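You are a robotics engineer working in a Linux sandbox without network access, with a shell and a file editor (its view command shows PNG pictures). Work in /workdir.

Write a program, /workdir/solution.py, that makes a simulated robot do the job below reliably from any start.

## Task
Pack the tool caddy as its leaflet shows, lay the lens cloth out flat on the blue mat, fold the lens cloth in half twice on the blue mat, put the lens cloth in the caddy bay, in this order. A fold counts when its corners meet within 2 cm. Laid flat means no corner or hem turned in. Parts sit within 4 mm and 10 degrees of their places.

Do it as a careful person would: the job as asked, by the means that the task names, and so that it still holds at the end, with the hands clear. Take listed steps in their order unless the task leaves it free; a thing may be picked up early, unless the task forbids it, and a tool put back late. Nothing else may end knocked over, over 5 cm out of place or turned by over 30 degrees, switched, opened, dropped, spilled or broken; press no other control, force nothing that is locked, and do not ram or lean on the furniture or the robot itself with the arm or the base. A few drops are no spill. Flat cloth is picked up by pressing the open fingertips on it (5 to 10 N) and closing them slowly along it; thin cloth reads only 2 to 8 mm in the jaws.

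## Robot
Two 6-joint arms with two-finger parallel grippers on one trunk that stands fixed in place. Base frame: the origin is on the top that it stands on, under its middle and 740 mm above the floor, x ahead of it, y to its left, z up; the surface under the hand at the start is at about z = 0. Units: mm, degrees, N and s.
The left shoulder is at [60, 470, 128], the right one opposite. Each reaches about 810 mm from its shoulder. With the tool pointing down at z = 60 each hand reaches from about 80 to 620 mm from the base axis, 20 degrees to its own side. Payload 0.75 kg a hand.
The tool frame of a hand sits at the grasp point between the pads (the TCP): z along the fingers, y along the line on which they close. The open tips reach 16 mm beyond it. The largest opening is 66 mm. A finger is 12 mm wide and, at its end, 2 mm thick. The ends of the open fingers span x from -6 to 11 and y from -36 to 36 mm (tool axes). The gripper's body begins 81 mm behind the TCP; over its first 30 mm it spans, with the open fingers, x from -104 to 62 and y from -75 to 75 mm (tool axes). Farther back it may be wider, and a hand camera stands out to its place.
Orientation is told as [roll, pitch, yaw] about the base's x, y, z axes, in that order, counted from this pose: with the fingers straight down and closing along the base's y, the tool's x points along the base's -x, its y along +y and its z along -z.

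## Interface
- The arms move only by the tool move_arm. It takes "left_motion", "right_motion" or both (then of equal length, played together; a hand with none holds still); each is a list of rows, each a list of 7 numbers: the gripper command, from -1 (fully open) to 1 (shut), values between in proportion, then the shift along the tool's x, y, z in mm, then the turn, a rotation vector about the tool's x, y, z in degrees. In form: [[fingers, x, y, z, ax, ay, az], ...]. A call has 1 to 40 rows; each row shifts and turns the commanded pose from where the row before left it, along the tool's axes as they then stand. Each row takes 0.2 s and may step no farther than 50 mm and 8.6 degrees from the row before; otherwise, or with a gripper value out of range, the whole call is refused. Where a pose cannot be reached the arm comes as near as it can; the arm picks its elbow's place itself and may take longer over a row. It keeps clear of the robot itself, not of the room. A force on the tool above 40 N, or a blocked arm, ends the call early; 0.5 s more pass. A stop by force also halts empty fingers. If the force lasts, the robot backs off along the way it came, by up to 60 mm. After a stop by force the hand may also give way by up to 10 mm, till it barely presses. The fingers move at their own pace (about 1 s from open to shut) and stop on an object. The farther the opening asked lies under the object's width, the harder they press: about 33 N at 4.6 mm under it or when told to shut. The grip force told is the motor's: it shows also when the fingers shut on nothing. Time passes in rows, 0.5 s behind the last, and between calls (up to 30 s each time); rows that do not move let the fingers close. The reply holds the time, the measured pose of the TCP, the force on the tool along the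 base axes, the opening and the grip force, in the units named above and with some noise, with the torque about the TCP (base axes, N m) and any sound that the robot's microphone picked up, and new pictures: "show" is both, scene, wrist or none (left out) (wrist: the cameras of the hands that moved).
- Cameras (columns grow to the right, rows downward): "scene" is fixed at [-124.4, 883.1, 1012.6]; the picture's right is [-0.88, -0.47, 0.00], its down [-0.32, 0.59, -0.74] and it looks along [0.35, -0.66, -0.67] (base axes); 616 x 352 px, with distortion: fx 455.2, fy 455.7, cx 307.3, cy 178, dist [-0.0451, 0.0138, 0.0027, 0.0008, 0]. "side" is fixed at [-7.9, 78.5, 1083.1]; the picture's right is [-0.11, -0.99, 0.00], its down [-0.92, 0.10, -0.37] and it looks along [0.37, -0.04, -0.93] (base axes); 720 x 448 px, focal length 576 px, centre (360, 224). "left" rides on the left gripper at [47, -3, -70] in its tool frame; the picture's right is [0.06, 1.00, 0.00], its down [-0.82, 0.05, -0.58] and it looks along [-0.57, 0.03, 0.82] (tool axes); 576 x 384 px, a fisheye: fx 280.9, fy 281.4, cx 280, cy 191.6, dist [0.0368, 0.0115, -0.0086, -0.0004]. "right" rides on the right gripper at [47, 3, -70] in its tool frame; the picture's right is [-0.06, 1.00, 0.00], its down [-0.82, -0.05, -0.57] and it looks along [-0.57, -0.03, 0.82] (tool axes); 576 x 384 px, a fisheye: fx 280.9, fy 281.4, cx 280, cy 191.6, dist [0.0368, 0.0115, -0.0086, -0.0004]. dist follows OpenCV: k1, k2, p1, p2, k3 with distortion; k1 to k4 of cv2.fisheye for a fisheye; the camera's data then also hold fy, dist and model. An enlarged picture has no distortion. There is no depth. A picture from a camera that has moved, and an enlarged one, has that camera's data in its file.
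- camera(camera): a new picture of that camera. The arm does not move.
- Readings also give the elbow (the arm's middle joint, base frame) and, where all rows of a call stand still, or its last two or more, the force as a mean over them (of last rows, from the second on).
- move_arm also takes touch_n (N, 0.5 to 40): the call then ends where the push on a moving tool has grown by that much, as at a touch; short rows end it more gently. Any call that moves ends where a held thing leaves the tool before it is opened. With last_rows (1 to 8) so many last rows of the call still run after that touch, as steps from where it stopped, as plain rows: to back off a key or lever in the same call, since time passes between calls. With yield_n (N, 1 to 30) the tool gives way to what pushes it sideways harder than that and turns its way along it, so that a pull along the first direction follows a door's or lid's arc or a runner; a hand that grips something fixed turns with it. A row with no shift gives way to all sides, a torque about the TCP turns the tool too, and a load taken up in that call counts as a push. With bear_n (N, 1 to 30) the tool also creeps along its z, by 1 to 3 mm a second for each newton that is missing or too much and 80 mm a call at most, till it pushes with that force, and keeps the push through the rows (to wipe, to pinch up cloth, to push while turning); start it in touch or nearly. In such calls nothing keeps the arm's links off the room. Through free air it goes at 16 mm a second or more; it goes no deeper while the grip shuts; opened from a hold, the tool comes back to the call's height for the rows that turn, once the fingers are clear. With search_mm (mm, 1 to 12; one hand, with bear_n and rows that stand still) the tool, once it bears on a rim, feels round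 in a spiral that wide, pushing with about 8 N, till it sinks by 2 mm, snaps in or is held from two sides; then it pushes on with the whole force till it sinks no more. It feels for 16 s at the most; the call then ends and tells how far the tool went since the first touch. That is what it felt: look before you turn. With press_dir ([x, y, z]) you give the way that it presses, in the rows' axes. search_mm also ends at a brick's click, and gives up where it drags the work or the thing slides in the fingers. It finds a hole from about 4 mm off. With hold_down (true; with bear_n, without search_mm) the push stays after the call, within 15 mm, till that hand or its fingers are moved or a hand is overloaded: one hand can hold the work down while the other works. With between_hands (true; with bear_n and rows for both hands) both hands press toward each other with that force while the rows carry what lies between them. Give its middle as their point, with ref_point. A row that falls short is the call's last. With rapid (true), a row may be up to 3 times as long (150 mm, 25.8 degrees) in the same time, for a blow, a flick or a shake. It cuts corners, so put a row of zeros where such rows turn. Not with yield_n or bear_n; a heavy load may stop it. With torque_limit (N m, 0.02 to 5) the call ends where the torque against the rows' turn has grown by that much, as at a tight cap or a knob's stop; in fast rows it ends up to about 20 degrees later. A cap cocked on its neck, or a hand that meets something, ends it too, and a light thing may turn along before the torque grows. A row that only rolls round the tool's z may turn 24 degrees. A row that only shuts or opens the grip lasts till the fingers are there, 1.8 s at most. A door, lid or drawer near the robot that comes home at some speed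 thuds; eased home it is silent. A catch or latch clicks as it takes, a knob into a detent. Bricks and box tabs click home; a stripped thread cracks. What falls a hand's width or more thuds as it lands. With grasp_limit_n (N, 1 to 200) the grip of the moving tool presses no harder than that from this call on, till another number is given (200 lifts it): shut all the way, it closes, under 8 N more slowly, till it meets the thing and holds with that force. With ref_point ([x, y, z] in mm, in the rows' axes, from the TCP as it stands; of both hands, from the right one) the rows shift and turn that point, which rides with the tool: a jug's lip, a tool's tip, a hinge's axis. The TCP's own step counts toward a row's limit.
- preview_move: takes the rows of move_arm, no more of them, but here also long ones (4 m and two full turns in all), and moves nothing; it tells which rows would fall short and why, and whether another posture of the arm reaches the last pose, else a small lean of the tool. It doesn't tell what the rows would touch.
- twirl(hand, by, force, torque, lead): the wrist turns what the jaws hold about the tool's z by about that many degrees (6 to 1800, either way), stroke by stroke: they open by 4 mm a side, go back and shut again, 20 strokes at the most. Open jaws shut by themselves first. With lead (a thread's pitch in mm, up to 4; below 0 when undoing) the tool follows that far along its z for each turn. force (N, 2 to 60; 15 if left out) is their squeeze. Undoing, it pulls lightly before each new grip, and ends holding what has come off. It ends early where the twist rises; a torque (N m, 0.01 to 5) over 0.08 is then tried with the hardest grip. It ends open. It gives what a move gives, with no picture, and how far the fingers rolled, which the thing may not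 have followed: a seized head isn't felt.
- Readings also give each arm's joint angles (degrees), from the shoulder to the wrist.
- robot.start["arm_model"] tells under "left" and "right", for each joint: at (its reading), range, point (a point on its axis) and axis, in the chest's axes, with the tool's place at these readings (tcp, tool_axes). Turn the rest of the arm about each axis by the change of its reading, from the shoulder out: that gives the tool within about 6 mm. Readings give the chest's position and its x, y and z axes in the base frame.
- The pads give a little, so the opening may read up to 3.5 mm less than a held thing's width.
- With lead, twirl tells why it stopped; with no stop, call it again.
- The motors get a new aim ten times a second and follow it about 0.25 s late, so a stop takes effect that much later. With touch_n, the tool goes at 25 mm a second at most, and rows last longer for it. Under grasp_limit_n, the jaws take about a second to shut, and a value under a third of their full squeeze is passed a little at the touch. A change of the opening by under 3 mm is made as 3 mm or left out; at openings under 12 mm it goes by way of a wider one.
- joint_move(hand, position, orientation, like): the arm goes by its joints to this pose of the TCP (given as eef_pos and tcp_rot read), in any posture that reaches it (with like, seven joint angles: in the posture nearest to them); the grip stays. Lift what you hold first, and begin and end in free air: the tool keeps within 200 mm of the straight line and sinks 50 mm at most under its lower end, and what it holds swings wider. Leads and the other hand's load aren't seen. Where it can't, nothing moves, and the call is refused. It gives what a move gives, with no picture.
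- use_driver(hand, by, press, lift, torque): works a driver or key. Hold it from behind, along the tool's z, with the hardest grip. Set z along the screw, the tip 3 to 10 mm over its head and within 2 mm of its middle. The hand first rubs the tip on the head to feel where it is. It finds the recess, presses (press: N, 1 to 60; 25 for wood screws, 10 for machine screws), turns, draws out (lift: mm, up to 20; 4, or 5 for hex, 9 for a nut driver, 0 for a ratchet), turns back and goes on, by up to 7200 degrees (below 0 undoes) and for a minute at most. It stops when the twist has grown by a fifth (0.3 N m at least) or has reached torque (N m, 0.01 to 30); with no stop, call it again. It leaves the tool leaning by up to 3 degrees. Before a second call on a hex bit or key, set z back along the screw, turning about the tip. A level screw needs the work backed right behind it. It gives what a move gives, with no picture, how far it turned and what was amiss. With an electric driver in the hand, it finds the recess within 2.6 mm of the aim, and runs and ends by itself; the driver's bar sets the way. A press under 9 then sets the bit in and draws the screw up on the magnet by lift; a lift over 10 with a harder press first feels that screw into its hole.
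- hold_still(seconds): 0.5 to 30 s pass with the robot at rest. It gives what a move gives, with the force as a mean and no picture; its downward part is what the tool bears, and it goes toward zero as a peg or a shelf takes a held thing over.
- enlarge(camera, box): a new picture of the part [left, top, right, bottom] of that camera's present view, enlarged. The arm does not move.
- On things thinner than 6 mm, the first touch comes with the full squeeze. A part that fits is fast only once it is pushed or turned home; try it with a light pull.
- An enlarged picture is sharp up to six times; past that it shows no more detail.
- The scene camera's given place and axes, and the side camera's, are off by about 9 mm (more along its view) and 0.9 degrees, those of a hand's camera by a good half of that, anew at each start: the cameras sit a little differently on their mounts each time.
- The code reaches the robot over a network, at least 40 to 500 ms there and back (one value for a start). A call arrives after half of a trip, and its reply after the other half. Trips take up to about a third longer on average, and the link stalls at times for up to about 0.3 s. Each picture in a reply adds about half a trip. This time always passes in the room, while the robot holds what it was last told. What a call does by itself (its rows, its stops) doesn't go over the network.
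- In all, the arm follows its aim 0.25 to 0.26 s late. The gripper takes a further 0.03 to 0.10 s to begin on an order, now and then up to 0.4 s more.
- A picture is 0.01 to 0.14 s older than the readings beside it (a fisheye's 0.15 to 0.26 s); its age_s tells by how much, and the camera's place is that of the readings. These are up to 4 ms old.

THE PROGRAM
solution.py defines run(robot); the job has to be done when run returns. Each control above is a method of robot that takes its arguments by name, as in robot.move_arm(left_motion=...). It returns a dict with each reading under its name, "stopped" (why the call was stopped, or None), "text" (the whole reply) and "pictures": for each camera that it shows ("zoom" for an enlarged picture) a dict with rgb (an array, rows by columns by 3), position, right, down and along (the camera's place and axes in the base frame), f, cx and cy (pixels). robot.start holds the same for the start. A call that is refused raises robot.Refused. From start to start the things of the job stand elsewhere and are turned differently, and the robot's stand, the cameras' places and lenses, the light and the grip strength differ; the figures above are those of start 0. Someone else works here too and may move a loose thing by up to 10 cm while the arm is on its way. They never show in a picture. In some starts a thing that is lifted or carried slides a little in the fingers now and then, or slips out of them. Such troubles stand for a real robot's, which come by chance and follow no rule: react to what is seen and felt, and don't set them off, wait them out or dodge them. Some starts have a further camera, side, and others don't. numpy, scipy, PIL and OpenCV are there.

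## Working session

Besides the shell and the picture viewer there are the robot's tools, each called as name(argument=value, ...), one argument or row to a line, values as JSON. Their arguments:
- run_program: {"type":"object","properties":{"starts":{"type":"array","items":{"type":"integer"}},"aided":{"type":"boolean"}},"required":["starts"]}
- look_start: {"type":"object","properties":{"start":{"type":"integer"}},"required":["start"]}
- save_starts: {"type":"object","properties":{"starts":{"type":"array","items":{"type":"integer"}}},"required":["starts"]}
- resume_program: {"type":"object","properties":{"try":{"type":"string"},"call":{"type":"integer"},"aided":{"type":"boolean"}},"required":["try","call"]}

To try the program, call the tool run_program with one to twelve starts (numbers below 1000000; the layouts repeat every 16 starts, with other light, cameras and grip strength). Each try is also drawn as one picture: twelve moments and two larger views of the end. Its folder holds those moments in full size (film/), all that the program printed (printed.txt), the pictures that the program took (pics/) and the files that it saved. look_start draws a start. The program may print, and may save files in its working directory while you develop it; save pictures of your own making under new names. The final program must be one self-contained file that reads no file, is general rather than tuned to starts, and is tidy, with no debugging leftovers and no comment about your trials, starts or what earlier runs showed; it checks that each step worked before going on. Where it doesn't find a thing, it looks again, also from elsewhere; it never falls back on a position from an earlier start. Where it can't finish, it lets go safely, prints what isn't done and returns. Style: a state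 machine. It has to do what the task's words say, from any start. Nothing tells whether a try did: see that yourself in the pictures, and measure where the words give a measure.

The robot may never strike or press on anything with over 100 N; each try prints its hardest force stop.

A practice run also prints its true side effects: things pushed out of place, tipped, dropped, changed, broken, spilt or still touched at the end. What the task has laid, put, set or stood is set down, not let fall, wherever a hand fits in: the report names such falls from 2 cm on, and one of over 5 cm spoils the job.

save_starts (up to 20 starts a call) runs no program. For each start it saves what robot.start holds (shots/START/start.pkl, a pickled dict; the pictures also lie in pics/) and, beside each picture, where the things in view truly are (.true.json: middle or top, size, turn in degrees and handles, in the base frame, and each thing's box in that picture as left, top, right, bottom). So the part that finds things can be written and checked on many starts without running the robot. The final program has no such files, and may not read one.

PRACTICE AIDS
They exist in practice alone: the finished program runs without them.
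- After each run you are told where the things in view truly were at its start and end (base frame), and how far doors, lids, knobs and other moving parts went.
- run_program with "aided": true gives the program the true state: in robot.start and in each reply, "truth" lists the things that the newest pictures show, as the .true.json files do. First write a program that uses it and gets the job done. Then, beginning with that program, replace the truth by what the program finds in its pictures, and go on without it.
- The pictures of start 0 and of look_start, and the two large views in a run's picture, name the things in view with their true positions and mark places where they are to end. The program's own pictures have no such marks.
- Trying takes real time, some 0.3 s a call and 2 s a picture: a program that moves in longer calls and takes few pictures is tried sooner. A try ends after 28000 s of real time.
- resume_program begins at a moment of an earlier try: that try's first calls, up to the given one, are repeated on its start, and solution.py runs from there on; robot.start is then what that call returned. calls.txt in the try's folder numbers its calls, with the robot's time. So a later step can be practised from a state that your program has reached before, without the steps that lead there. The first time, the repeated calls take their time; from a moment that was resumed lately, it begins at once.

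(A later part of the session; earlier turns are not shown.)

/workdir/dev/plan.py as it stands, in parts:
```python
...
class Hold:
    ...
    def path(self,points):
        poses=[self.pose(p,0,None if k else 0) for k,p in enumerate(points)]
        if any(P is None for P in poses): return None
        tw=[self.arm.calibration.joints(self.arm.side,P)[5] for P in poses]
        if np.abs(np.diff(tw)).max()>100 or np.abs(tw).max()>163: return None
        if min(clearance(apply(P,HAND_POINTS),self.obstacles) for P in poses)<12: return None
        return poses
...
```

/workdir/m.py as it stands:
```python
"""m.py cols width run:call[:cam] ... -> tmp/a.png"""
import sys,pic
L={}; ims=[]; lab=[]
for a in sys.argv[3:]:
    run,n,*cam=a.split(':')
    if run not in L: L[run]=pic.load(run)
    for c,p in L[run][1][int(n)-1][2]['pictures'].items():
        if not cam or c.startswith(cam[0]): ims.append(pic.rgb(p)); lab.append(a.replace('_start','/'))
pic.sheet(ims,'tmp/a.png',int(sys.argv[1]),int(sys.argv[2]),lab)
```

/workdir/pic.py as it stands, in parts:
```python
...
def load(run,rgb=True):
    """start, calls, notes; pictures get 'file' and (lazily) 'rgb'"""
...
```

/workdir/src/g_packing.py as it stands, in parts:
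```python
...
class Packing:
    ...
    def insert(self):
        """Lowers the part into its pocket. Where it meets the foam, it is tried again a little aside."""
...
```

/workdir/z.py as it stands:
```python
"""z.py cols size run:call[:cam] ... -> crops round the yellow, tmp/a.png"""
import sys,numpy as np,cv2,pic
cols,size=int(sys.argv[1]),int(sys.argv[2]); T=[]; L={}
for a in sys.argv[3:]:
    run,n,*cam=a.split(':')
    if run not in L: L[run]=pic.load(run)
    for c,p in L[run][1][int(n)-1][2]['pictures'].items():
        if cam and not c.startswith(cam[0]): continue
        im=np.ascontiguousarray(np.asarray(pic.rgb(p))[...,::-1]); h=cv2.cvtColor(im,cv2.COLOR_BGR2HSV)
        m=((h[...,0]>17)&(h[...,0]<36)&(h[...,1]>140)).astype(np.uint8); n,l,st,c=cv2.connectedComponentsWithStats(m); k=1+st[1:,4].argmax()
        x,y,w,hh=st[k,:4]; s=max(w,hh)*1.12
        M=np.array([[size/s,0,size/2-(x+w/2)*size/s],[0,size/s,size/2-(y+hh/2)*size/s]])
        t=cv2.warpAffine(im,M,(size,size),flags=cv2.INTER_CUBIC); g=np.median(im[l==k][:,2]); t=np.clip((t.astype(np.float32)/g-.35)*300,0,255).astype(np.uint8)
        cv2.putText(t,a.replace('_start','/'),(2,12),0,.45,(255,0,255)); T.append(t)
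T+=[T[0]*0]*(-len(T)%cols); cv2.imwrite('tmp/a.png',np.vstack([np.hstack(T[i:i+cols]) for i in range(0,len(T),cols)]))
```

```bash
cd /workdir
cat build.py dev/log.py go.sh; python3 m.py 3 1500 037_start46:308:l 037_start46:309:l 037_start50:294:l 037_start52:319:l 037_start49:318:l 037_start51:298:l; pip list 2>/dev/null | wc -l
```

```text
import sys,glob,pickle,base64
s=''.join(open(f).read() for f in sorted(glob.glob('/workdir/src/*.py')))
open('/workdir/lib.py','w').write(s)
for f in sys.argv[1:]:
    if '@' in f:   # run@call : embed the snapshot taken at that call
        run,call=f.split('@'); notes=pickle.load(open(f'/workdir/runs/{run}/log.pkl','rb'))[2]
        blob=[n[2] for n in notes if n[1]=='snap' and n[0]==int(call)][-1]
        s+='\n\nSNAP=%r\n'%base64.b64encode(blob)
    else: s+='\n\n'+open(f).read()
open('/workdir/solution.py','w').write(s)
compile(s,'solution.py','exec')
import pickle, time, base64, traceback
LOG={}
def say(*a):
    if 'f' not in LOG: LOG['f']=open('say.txt','w')
    print('[%d]'%len(LOG['robot'].calls),*a,file=LOG['f'],flush=True)
class Logged:
    def __init__(self, robot):
        self._robot=robot; self.start=robot.start; self.Refused=robot.Refused; self.calls=[]; self.notes=[]
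    def __getattr__(self, name):
        def call(**kw):
            r=getattr(self._robot,name)(**kw)
            slim=dict(r); slim['pictures']={k:{**v,'rgb':int(v['rgb'].sum())} for k,v in r.get('pictures',{}).items()}
            self.calls.append((name,kw,slim))
            if r.get('stopped') or 'out of reach' in r['text']: say('  call',name,'stopped:',(r['stopped'] or 'OUT OF REACH')[:90])
            return r
        return call
    def note(self,*a): self.notes.append((len(self.calls),)+a)
    def save(self):
        pickle.dump((dict(self.start),self.calls,self.notes),open('log.pkl','wb'))
def snapshot(body):
    return dict(room=(body.right_edge,), cal=body.calibration.__dict__, arms={a.side:(a.aim,a.grip,a.friction.__dict__) for a in (body.left,body.right)})
def restore(robot,snap):
    body=Workplace.__new__(Workplace); body.robot=robot; body.reply=robot.start
    body.calibration=Calibration.__new__(Calibration); body.calibration.__dict__.update(snap['cal'])
    body.left,body.right=(Arm(robot,body.calibration,s) for s in ('left','right'))
    for a in (body.left,body.right):
        a.aim,a.grip,f=snap['arms'][a.side]; a.friction.__dict__.update(f); a.lost=False
    body.locator=Locator(body.calibration)
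    body.backdrop=[s.placed(body.caddy) for s in (LEAFLET,WALL)]; body.right_edge=body.caddy[1,3]-470
    return body
def snap(body,tag=''):
    body.robot.note('snap',pickle.dumps(snapshot(body))); pass
def begin(robot):
    if 'SNAP' in globals(): return restore(robot,pickle.loads(base64.b64decode(SNAP)))
    w=Workplace(robot); w.get_ready(); snap(w); return w
def shot(w,box=None,cam='side'):
    r=w.robot.enlarge(camera=cam,box=box) if box else w.robot.camera(camera=cam)
    c=truth(r,'lens cloth')
    if c: print(' [%d]'%len(w.robot.calls),' '.join('%d,%d,%d'%tuple(p) for p in c[0]['own_corners']),c[0]['lies_open'],int(c[0]['top_z']))
    return c[0] if c else None
def truth(reply,name):
    return [t for t in (reply.get('truth') or []) if t['name']==name]
def run(robot):
    np.set_printoptions(suppress=True,precision=2,linewidth=200)
    robot=LOG['robot']=Logged(robot)
    try: trial(robot)
    except Exception: say(traceback.format_exc()); print(traceback.format_exc()[-300:])
    finally: robot.save()
#!/bin/bash
# go.sh V script snapshot
echo "V=$1" > tmp/v.py; python3 build.py dev/log.py dev/cloth.py dev/plan.py dev/exp.py tmp/v.py "${@:2}"
0
```

View /workdir/tmp/a.png

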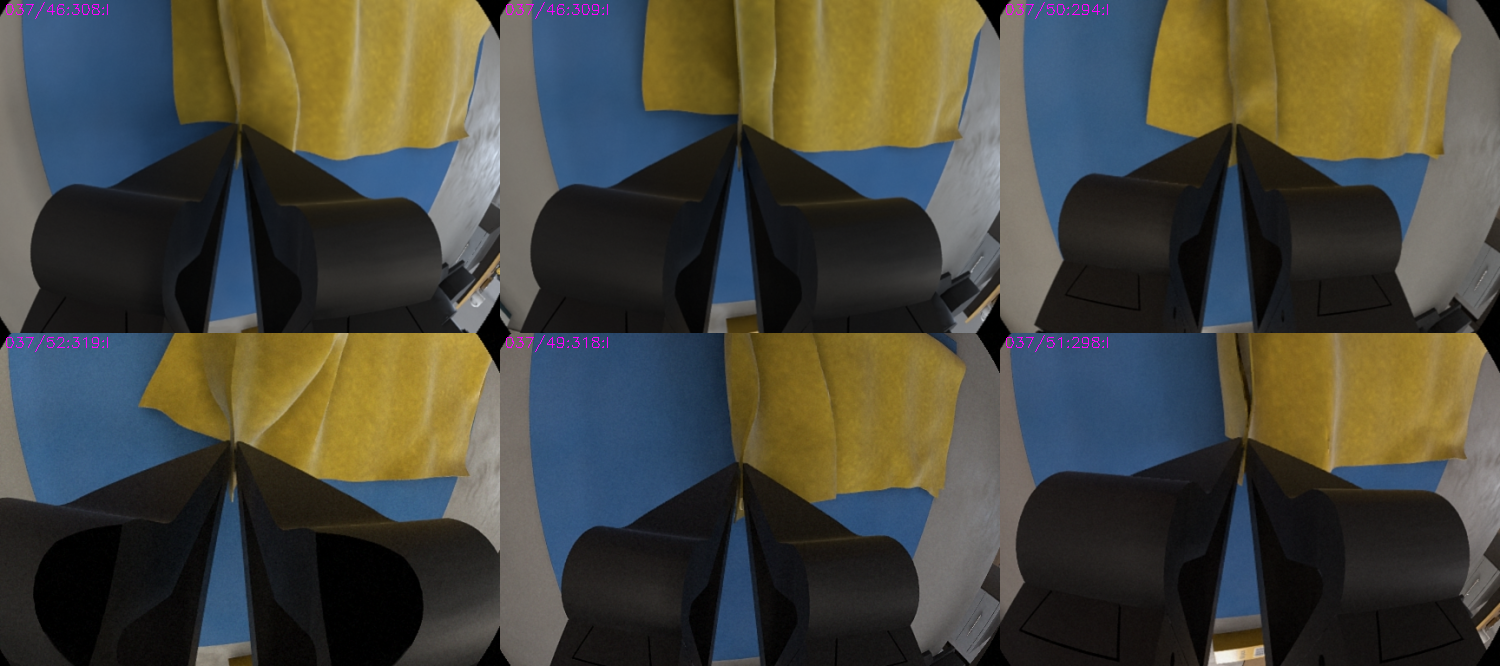

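```bash
cd /workdir; for s in 46 49 50 51 52 53; do echo "== $s"; grep -v why runs/037_start$s/say.txt | sed -n '/>> fold_once/,$p' | grep  "press\|>> [fs]\|plan 0 .*), (" | cut -c7-150; done; for s in 46 50 52 53 49 51; do n=$(grep '>> fold_twice' runs/037_start$s/say.txt | head -1 | cut -d']' -f1 | tr -d '['); echo $s $n $(grep -c . runs/037_start$s/calls.txt) $(sed -n "${n}p" runs/037_start$s/calls.txt | cut -c1-80); done; head -3 runs/037_start46/calls.txt | cut -c1-100
```

```text
== 46
>> fold_once
    press r F-5,-14,10 off [1.  2.7 0.9] tilt [0.3 0.1] l F-9,11,8 off [ 1.1 -2.7  1.2] tilt [ 0.6 -0.4]
    press l F-2,5,6 off [ 0.9 -0.1  0.1] tilt [ 0.2 -0.1]
    press l F-2,2,17 off [ 0.7 -1.4  0.4] tilt [ 0.5 -0.4]
>> fold_twice
  plan 0 [('l', -1, -8), ('r', -1, 32)]
    press l F-12,10,11 off [ 1.9 -2.2  0.4] tilt [0.5 0.1] r F-10,-11,9 off [4.1 2.3 0.8] tilt [ 0.7 -0.6]
    press l F1,-1,12 off [-0.6  0.4 -2. ] tilt [-0.1 -0.2]
    press l F-5,8,6 off [ 2.1 -1.5 -1.2] tilt [-0.1 -0.5]
>> stow
    press r F-7,-12,7 off [2.9 1.4 0.9] tilt [ 0.3 -0.4]
== 49
>> fold_once
  plan 0 [('l', -1, 4), ('r', -1, 8)]
    press l F-2,7,9 off [ 0.2 -0.6 -0.1] tilt [ 0.5 -0.1] r F-1,0,16 off [ 0.2  1.2 -1.2] tilt [-0.3 -0.2]
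    press l F-2,3,10 off [ 0.5 -1.1 -0.5] tilt [ 0.5 -0.1]
    press l F-8,9,6 off [ 3.3 -1.5 -0.5] tilt [ 0.4 -0.2]
>> fold_twice
  plan 0 [('l', -1, -16), ('r', 1, -20)]
    press l F-11,11,9 off [ 3.4 -2.5  0. ] tilt [0.6 0.5] r F-5,-7,16 off [ 0.5  0.9 -1. ] tilt [-0.2  0.2]
    press l F-4,7,6 off [ 1.4 -1.7 -1.8] tilt [-0.2 -0.3]
    press l F1,-2,17 off [ 1.3 -1.2 -2.7] tilt [-0.3 -0.5]
>> stow
    press r F2,1,17 off [ 0.9 -0.4 -1.1] tilt [ 0.2 -0.2]
== 50
>> fold_once
  plan 0 [('l', -1, 0), ('r', -1, 4)]
    press l F-1,3,16 off [-0.1 -0.9  0.5] tilt [ 0.3 -0.1] r F1,2,17 off [0.3 0.5 0.7] tilt [-0.3 -0.3]
    press l F-1,1,13 off [ 0.3 -0.6 -0.3] tilt [ 0.5 -0.1]
    press l F-2,2,13 off [ 0.4 -0.5 -0. ] tilt [ 0.2 -0.3]
>> fold_twice
  plan 0 [('l', -1, -16), ('r', 1, -16)]
    press l F-10,10,8 off [ 5.  -1.9  1.2] tilt [0.6 0.3] r F-6,-6,10 off [4.8 1.5 1. ] tilt [-0.6  0.7]
    press r F-5,-7,9 off [2.6 2.4 1.2] tilt [-0.7  0.5]
    press l F-2,4,10 off [ 0.8 -1.4 -1.6] tilt [-0.1 -0.1]
    press l F-3,9,10 off [ 1.4 -3.  -1.8] tilt [-0.6 -0.8]
>> stow
    press r F-7,-11,9 off [1.3 0.7 0.7] tilt [ 0.2 -0.3]
== 51
>> fold_once
    press r F-1,-4,16 off [1.  0.8 1.5] tilt [0.2 0.1] l F-7,8,12 off [ 0.6 -1.4  0.4] tilt [ 0.4 -0.4]
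    press r F-2,-5,7 off [-0.8  1.8  0. ] tilt [0.6 0.1]
    press l F-6,7,7 off [ 0.1 -1.7  0.2] tilt [ 0.4 -0.4]
>> fold_twice
  plan 0 [('l', -1, -4), ('r', 1, -24)]
    press l F-2,1,14 off [ 0.3 -0.2  0.4] tilt [0.3 0.2] r F-10,-11,9 off [1.5 0.4 2. ] tilt [-0.4  0.3]
    press l F0,1,10 off [ 1.1 -0.9 -2. ] tilt [-0.1 -0.1]
    press l F-2,5,7 off [ 0.3 -1.  -2.1] tilt [-0.2 -0.6]
>> stow
    press r F-4,-9,10 off [0.8 0.2 2. ] tilt [-0.  -0.4]
== 52
>> fold_once
    press r F0,0,16 off [0.6 1.1 0.3] tilt [0.2 0.1] l F-7,9,8 off [-0.1 -2.5  0.6] tilt [ 0.5 -0.5]
    press l F-3,6,8 off [ 0.3 -1.3  0. ] tilt [ 0.1 -0.3]
    press l F-8,7,3 off [ 3.3 -5.6  0.4] tilt [ 0.6 -0.5]
>> fold_twice
  plan 0 [('l', -1, -8), ('r', 1, -24)]
    press l F-8,6,9 off [ 0.8  0.2 -0.1] tilt [0.3 0.5] r F-4,-5,15 off [-0.2 -1.6  0.5] tilt [-0.1  0.4]
    press l F-1,1,11 off [ 1.3 -0.2 -2.1] tilt [-0.3 -0.2]
    press l F-3,6,6 off [ 0.6  0.2 -1.5] tilt [-0.2 -0.3]
>> stow
    press r F-5,-9,13 off [0.9 1.5 0.2] tilt [ 0.  -0.3]
    press r F-1,-5,16 off [-2.5  0.4  0.5] tilt [ 0.  -0.4]
== 53
>> fold_once
    press r F-2,-5,11 off [-0.3 -0.   1.2] tilt [-0.3 -0.1] l F-10,10,10 off [ 0.3 -1.3  0.8] tilt [-0.  0.]
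    press l F-1,0,10 off [-0.3  0.5 -0. ] tilt [ 0.1 -0. ]
    press l F-5,4,7 off [ 0.  -1.   0.2] tilt [ 0.2 -0.3]
>> fold_twice
  plan 0 [('l', -1, -12), ('r', -1, 40)]
    press l F-3,3,16 off [0.1 0.1 0.5] tilt [ 0.2 -0. ] r F-8,-9,5 off [2.1 5.9 2.1] tilt [ 0.4 -1.1]
    press l F0,0,17 off [-0.7  1.  -2.1] tilt [-0.1 -0.3]
    press l F1,-1,11 off [ 0.1 -0.2 -1.3] tilt [-0.1 -0.2]
>> stow
    press r F-2,-7,9 off [2.6 1.3 1.3] tilt [ 0.3 -0.6]
46 299 348 299 960.3 s move_arm
50 277 334 277 814.2 s move_arm
52 309 367 309 928.4 s move_arm
53 290 339 290 858.7 s move_arm
49 309 360 309 938.3 s move_arm
51 288 338 288 812.1 s move_arm
1 0.9 s joint_move
2 3.3 s move_arm
3 4.3 s joint_move
```

```bash
cd /workdir; sed -n '/>> fold_twice/,$p' runs/037_start48/say.txt | cut -c1-170 | head -14; for s in 54 55; do echo "== $s"; grep -v why runs/037_start$s/say.txt | sed -n '/>> lift/,$p' | grep  "pinch\|overview\|stopped\|fitted N\|FAIL\|<< insp\|>> [tdsl]" | cut -c1-150 | head -24; done
```

```text
[294] >> fold_twice
[294]   plan None False
[294]   why left 1 -28..40 -24..40 -24..40 -40..40 -40..40 -40..40 -40..40 -40..40 -40..40 -40..40 -40..40 -40..40
[294]   why left -1 -36..28 -36..24 -40..24 -40..40 -40..40 -40..40 -40..40 -40..40 -40..40 -40..40 -40..40 -40..40
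[294]   why pts 455,168,2 435,166,2 455,168,47 413,165,40 375,163,74 335,155,85 304,154,64 266,152,34 246,151,15 235,151,15 230,150,20 230,150,45
[294]   why right 1 reach reach reach -40..0 -40..4 -40..12 -40..16 -40..24 -40..40 -40..24 -40..24 -40..24
[294]   why right -1 reach reach reach 0..40 -4..40 -8..40 -16..40 -20..40 -24..40 -24..40 -24..40 -24..40
[294]   why pts 463,79,2 444,78,2 463,79,47 422,77,40 385,74,74 339,66,85 307,65,64 269,63,34 249,63,15 238,62,15 233,62,20 233,62,45
[294]   plan None False
[294]   why left 1 -28..40 -24..40 -24..40 -40..40 -40..40 -40..40 -40..40 -40..40 -40..40 -40..40 -40..40 -40..40
[294]   why left -1 -36..28 -36..24 -40..24 -40..40 -40..40 -40..40 -40..40 -40..40 -40..40 -40..40 -40..40 -40..40
[294]   why pts 455,168,2 435,166,2 455,168,47 413,165,40 375,163,74 335,155,85 304,154,64 266,152,34 246,151,15 235,151,15 230,150,20 230,150,45
[294]   why right 1 room room reach -40..0 -40..4 -40..12 -40..16 -40..24 -40..40 -40..24 -40..24 -40..24
[294]   why right -1 reach 40..40 reach 0..40 -4..40 -8..40 -16..40 -20..40 -24..40 -24..40 -24..40 -24..40
== 54
[205] >> lift
[213]     pinch l at 86,-193,1 G41 o1.7 r at 231,-346,1 G41 o2.0
[214] >> lay
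[230]   overview area 0.935 in view 0.84 | true 463,203,5 227,162,6 260,-82,3 456,-18,4 open 0.87 top 23
[230] << inspect area 0.935 lacking 47.9 at 495,-43,3 t=614 cpu=1.4
[230] >> turn_over
[233]     fitted None G28 aside 12
[240]   overview area 0.935 in view 0.84 | true 463,203,5 226,162,6 260,-82,3 456,-18,4 open 0.87 top 23
[240] << inspect area 0.935 lacking 47.6 at 495,-44,3 t=651 cpu=1.4
[240] >> turn_over
[244]     fitted None G28 aside 12
[251]   overview area 0.932 in view 0.84 | true 463,203,5 227,162,6 260,-82,3 456,-18,4 open 0.87 top 23
[251] << inspect area 0.932 lacking 47.9 at 495,-44,3 t=697 cpu=1.4
[251] >> turn_over
[255]     fitted None G28 aside 12
[262]   overview area 0.933 in view 0.84 | true 464,203,5 227,162,6 260,-82,3 456,-18,4 open 0.87 top 23
[262] << inspect area 0.933 lacking 47.9 at 495,-43,3 t=742 cpu=1.6
[262] >> turn_over
[266]     fitted None G28 aside 12
[273]   overview area 0.934 in view 0.84 | true 464,203,5 227,162,6 260,-82,3 456,-18,4 open 0.87 top 23
[273] << inspect area 0.934 lacking 48.3 at 495,-43,3 t=788 cpu=1.6
[273] >> turn_over
[277]     fitted None G28 aside 12
[284]   overview area 0.930 in view 0.84 | true 464,203,5 227,162,6 260,-82,3 456,-18,4 open 0.87 top 23
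== 55
[192] >> lift
[199]   call move_arm stopped: stopped in row 6 (right hand): the held thing left the tool; the commanded pose is now the
[202]     pinch l at 120,-193,1 G41 o1.6 r at 295,-301,1 G41 o1.8
[203] >> lay
[220]   overview area 0.917 in view 0.84 | true 459,239,4 223,214,6 263,-29,3 463,18,3 open 0.85 top 26
[220] << inspect area 0.917 lacking 39.9 at 488,51,3 t=610 cpu=1.4
[220] >> turn_over
[223]     fitted None G28 aside 12
[230]   overview area 0.911 in view 0.84 | true 458,239,4 222,214,6 263,-28,3 463,18,3 open 0.85 top 26
[230] << inspect area 0.911 lacking 42.6 at 485,72,3 t=648 cpu=1.4
[230] >> turn_over
[234]     fitted None G28 aside 12
[241]   overview area 0.912 in view 0.84 | true 458,239,4 223,214,6 263,-28,3 463,18,3 open 0.85 top 26
[241] << inspect area 0.912 lacking 42.5 at 487,60,3 t=694 cpu=1.6
[241] >> turn_over
[245]     fitted None G28 aside 12
[252]   overview area 0.913 in view 0.84 | true 458,239,4 223,214,6 263,-28,3 463,18,3 open 0.85 top 26
[252] << inspect area 0.913 lacking 42.7 at 486,64,3 t=740 cpu=1.4
[252] >> turn_over
[256]     fitted None G28 aside 12
[263]   overview area 0.910 in view 0.84 | true 458,239,4 223,214,6 263,-28,3 463,18,3 open 0.85 top 26
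[263] << inspect area 0.910 lacking 42.5 at 487,60,3 t=786 cpu=1.6
[263] >> turn_over
[267]     fitted None G28 aside 12
```

```bash
cd /workdir; cat > tmp/ov.py <<'E'
import sys; sys.path.insert(0,'.')
import pic
out=[]
for s in (46,48,49,50,51,52,53,54,55):
    st,calls,notes=pic.load('037_start%d'%s)
    n=[n[0] for n in notes if n[1]=='state' and n[2]=='inspect'][0]
    k=[m[0] for m in notes if m[1]=='outline' and m[0]>=n][0]
    while not calls[k-1][2]['pictures']: k-=1
    out.append('037_start%d:%d'%(s,k))
print(' '.join(out))
E
python3 z.py 5 320 $(python3 tmp/ov.py); for s in 46 48 49 50 51 52 53; do grep -v why runs/037_start$s/say.txt | sed -n '/>> lift/,/>> fold_once/p' | grep "pinch\|<< insp\|overview" | cut -c1-130| sed "s/^/$s /"; done
```

```text
46 [185]     pinch l at 113,-199,1 G41 o1.8 r at 276,-330,1 G41 o2.5
46 [203]   overview area 0.944 in view 0.74 | true 464,246,3 241,181,6 308,-56,1 428,40,3 open 0.81 top 23
46 [203] << inspect area 0.944 lacking 69.2 at 534,11,3 t=615 cpu=1.4
46 [212]   overview area 0.872 in view 1.00 | true 475,247,3 235,261,6 228,13,3 419,30,11 open 0.85 top 34
46 [212] << inspect area 0.872 lacking 53.3 at 464,3,3 t=654 cpu=0.8
46 [220]     pinch l at 262,246,2 G28 o1.8 r at 256,23,2 G28 o2.0
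46 [250]   overview area 0.993 in view 1.00 | true 237,257,4 479,240,3 478,4,3 239,16,3 open 0.95 top 12
46 [250] << inspect area 0.993 lacking 14.0 at 234,5,3 t=787 cpu=0.8
46 [260]   overview area 0.994 in view 1.00 | true 237,257,4 479,240,3 478,4,3 239,13,3 open 0.95 top 11
46 [260] << inspect area 0.994 lacking 10.4 at 480,188,3 t=825 cpu=0.9
48 [201]     pinch l at 138,-194,1 G41 o1.8 r at 322,-292,1 G41 o1.8
48 [217]   overview area 0.879 in view 1.00 | true 460,301,3 221,271,6 258,26,4 438,76,3 open 0.85 top 26
48 [217] << inspect area 0.879 lacking 55.7 at 490,63,3 t=606 cpu=0.8
48 [227]     pinch l at 248,261,2 G28 o1.4 r at 283,40,2 G28 o1.8
48 [256]   overview area 1.002 in view 1.00 | true 233,309,10 476,296,6 475,60,7 236,67,3 open 0.96 top 10
48 [256] << inspect area 1.002 lacking 11.0 at 478,244,3 t=730 cpu=0.8
49 [197]     pinch l at 83,-198,1 G41 o2.1 r at 240,-333,1 G41 o1.6
49 [214]   overview area 0.896 in view 0.74 | true 450,197,4 221,127,6 304,-105,1 449,-4,7 open 0.78 top 24
49 [214] << inspect area 0.896 lacking 78.2 at 523,-27,3 t=620 cpu=1.4
49 [224]   overview area 0.901 in view 0.74 | true 450,197,4 221,127,6 304,-105,1 449,-4,7 open 0.78 top 24
49 [224] << inspect area 0.901 lacking 78.6 at 523,-27,3 t=664 cpu=1.6
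49 [233]   overview area 0.867 in view 1.00 | true 458,195,3 227,210,9 223,-38,4 440,-8,9 open 0.85 top 25
49 [233] << inspect area 0.867 lacking 44.6 at 464,116,3 t=702 cpu=0.8
49 [241]     pinch l at 253,198,2 G28 o1.8 r at 251,-27,2 G28 o2.1
49 [270]   overview area 1.003 in view 1.00 | true 225,215,3 467,205,3 468,-36,3 231,-33,3 open 0.98 top 11
49 [270] << inspect area 1.003 lacking 8.6 at 226,-37,3 t=819 cpu=0.9
50 [174]     pinch l at 85,-187,1 G41 o2.0 r at 232,-341,1 G41 o1.6
50 [190]   overview area 0.909 in view 1.00 | true 458,199,4 226,170,6 240,-73,3 444,-19,3 open 0.87 top 17
50 [190] << inspect area 0.909 lacking 45.7 at 479,-52,3 t=554 cpu=0.8
50 [200]     pinch l at 252,158,2 G28 o1.6 r at 265,-60,2 G28 o1.6
50 [229]   overview area 1.005 in view 1.00 | true 238,220,15 475,199,3 459,-45,3 229,-19,3 open 0.97 top 16
50 [229] << inspect area 1.005 lacking 15.3 at 224,-32,3 t=667 cpu=0.8
50 [238]   overview area 1.023 in view 1.00 | true 237,218,16 475,199,3 459,-44,3 224,-30,3 open 0.99 top 16
50 [238] << inspect area 1.023 lacking 8.0 at 466,-44,3 t=700 cpu=0.9
51 [197]     pinch l at 119,-191,1 G41 o1.7 r at 289,-316,1 G41 o1.7
51 [211]   overview area 0.884 in view 1.00 | true 469,245,11 237,253,6 231,5,4 427,24,3 open 0.85 top 22
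51 [211] << inspect area 0.884 lacking 34.9 at 466,97,3 t=573 cpu=0.3
51 [221]     pinch l at 263,240,2 G28 o1.4 r at 257,16,2 G28 o1.4
51 [250]   overview area 1.025 in view 1.00 | true 226,266,3 471,250,5 463,7,4 224,24,13 open 0.99 top 13
51 [250] << inspect area 1.025 lacking 5.5 at 468,187,3 t=694 cpu=0.8
52 [205]     pinch l at 107,-206,1 G41 o1.6 r at 284,-318,1 G41 o1.6
52 [219]   overview area 0.940 in view 0.99 | true 462,242,3 221,251,6 212,6,4 453,21,3 open 0.91 top 25
52 [219] << inspect area 0.940 lacking 22.9 at 448,105,3 t=635 cpu=0.3
52 [227]   overview area 0.940 in view 1.00 | true 462,242,3 225,246,6 228,3,4 465,25,3 open 0.91 top 26
52 [227] << inspect area 0.940 lacking 23.8 at 462,183,3 t=660 cpu=0.3
52 [236]   overview area 0.943 in view 1.00 | true 472,237,3 229,248,6 228,3,4 465,25,3 open 0.91 top 22
52 [236] << inspect area 0.943 lacking 28.6 at 457,-5,3 t=695 cpu=0.8
52 [244]     pinch l at 254,233,2 G28 o1.6 r at 253,15,2 G28 o1.6
52 [271]   overview area 1.022 in view 1.00 | true 226,266,12 471,252,4 460,9,6 219,26,6 open 0.99 top 14
52 [271] << inspect area 1.022 lacking 6.8 at 471,208,3 t=807 cpu=0.3
53 [200]     pinch l at 135,-200,1 G41 o1.8 r at 316,-312,1 G41 o1.8
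53 [215]   overview area 0.805 in view 1.00 | true 450,306,4 229,278,6 255,33,1 414,74,3 open 0.78 top 21
53 [215] << inspect area 0.805 lacking 53.2 at 483,50,3 t=624 cpu=0.8
53 [223]     pinch l at 255,267,2 G28 o1.8 r at 281,48,2 G28 o2.0
53 [252]   overview area 1.005 in view 1.00 | true 227,312,10 466,306,3 465,64,14 229,69,11 open 0.98 top 14
53 [252] << inspect area 1.005 lacking 9.5 at 471,250,3 t=750 cpu=0.9
```

View /workdir/tmp/a.png

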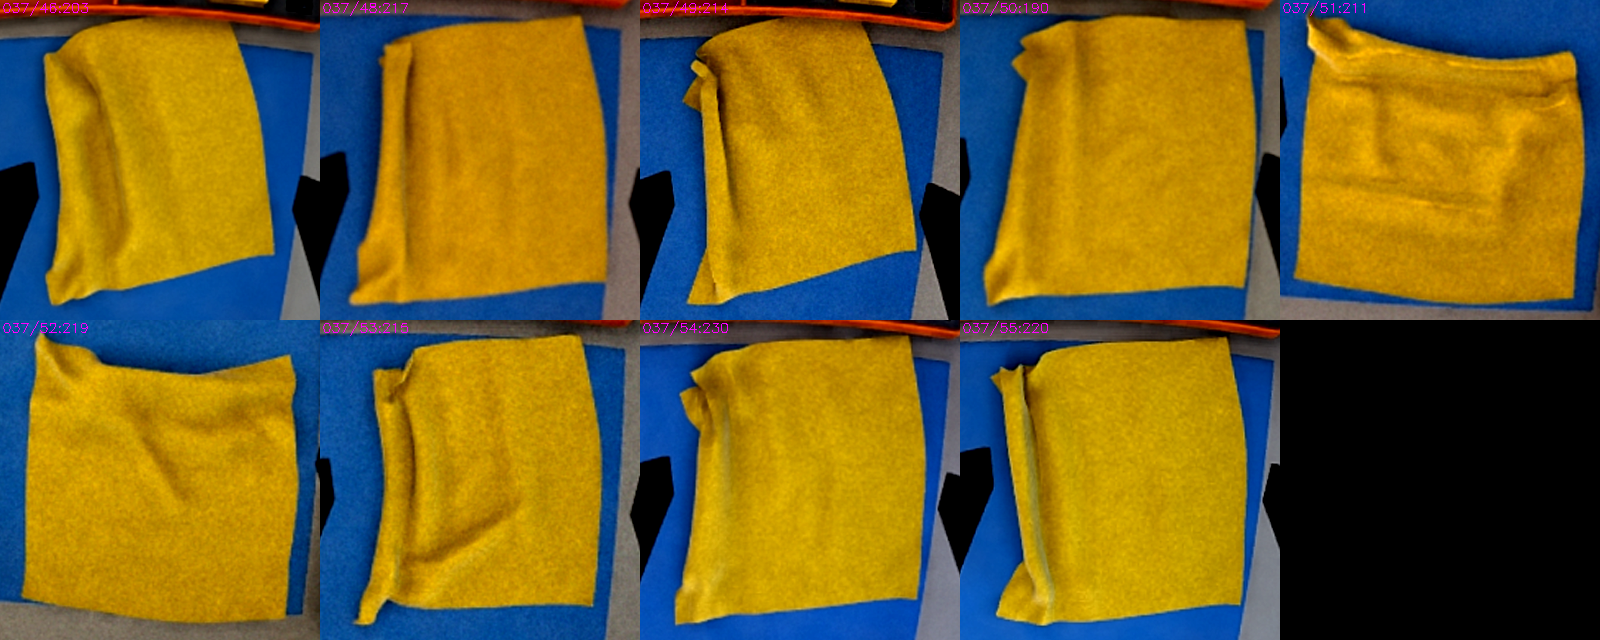

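```bash
cd /workdir; python3 z.py 4 400 037_start46:260 037_start48:256 037_start49:270 037_start50:238 037_start51:250 037_start52:271 037_start53:252 037_start46:299; grep -h "stopped" runs/037_start{48,50,51}/say.txt | cut -c1-140; grep -h -i "force" runs/037_start{48,50,51}/printed.txt | cut -c1-200
```

```text
[224]   call move_arm stopped: stopped in row 7 (left hand): the force on the tool passed its limit at 44 N (the readings
[197]   call move_arm stopped: stopped in row 9 (left hand): the force on the tool passed its limit at 42 N (the readings
[285]   call move_arm stopped: stopped in row 3 (right hand): the held thing left the tool; the commanded pose is now the
[218]   call move_arm stopped: stopped in row 6 (left hand): the force on the tool passed its limit at 41 N (the readings
```

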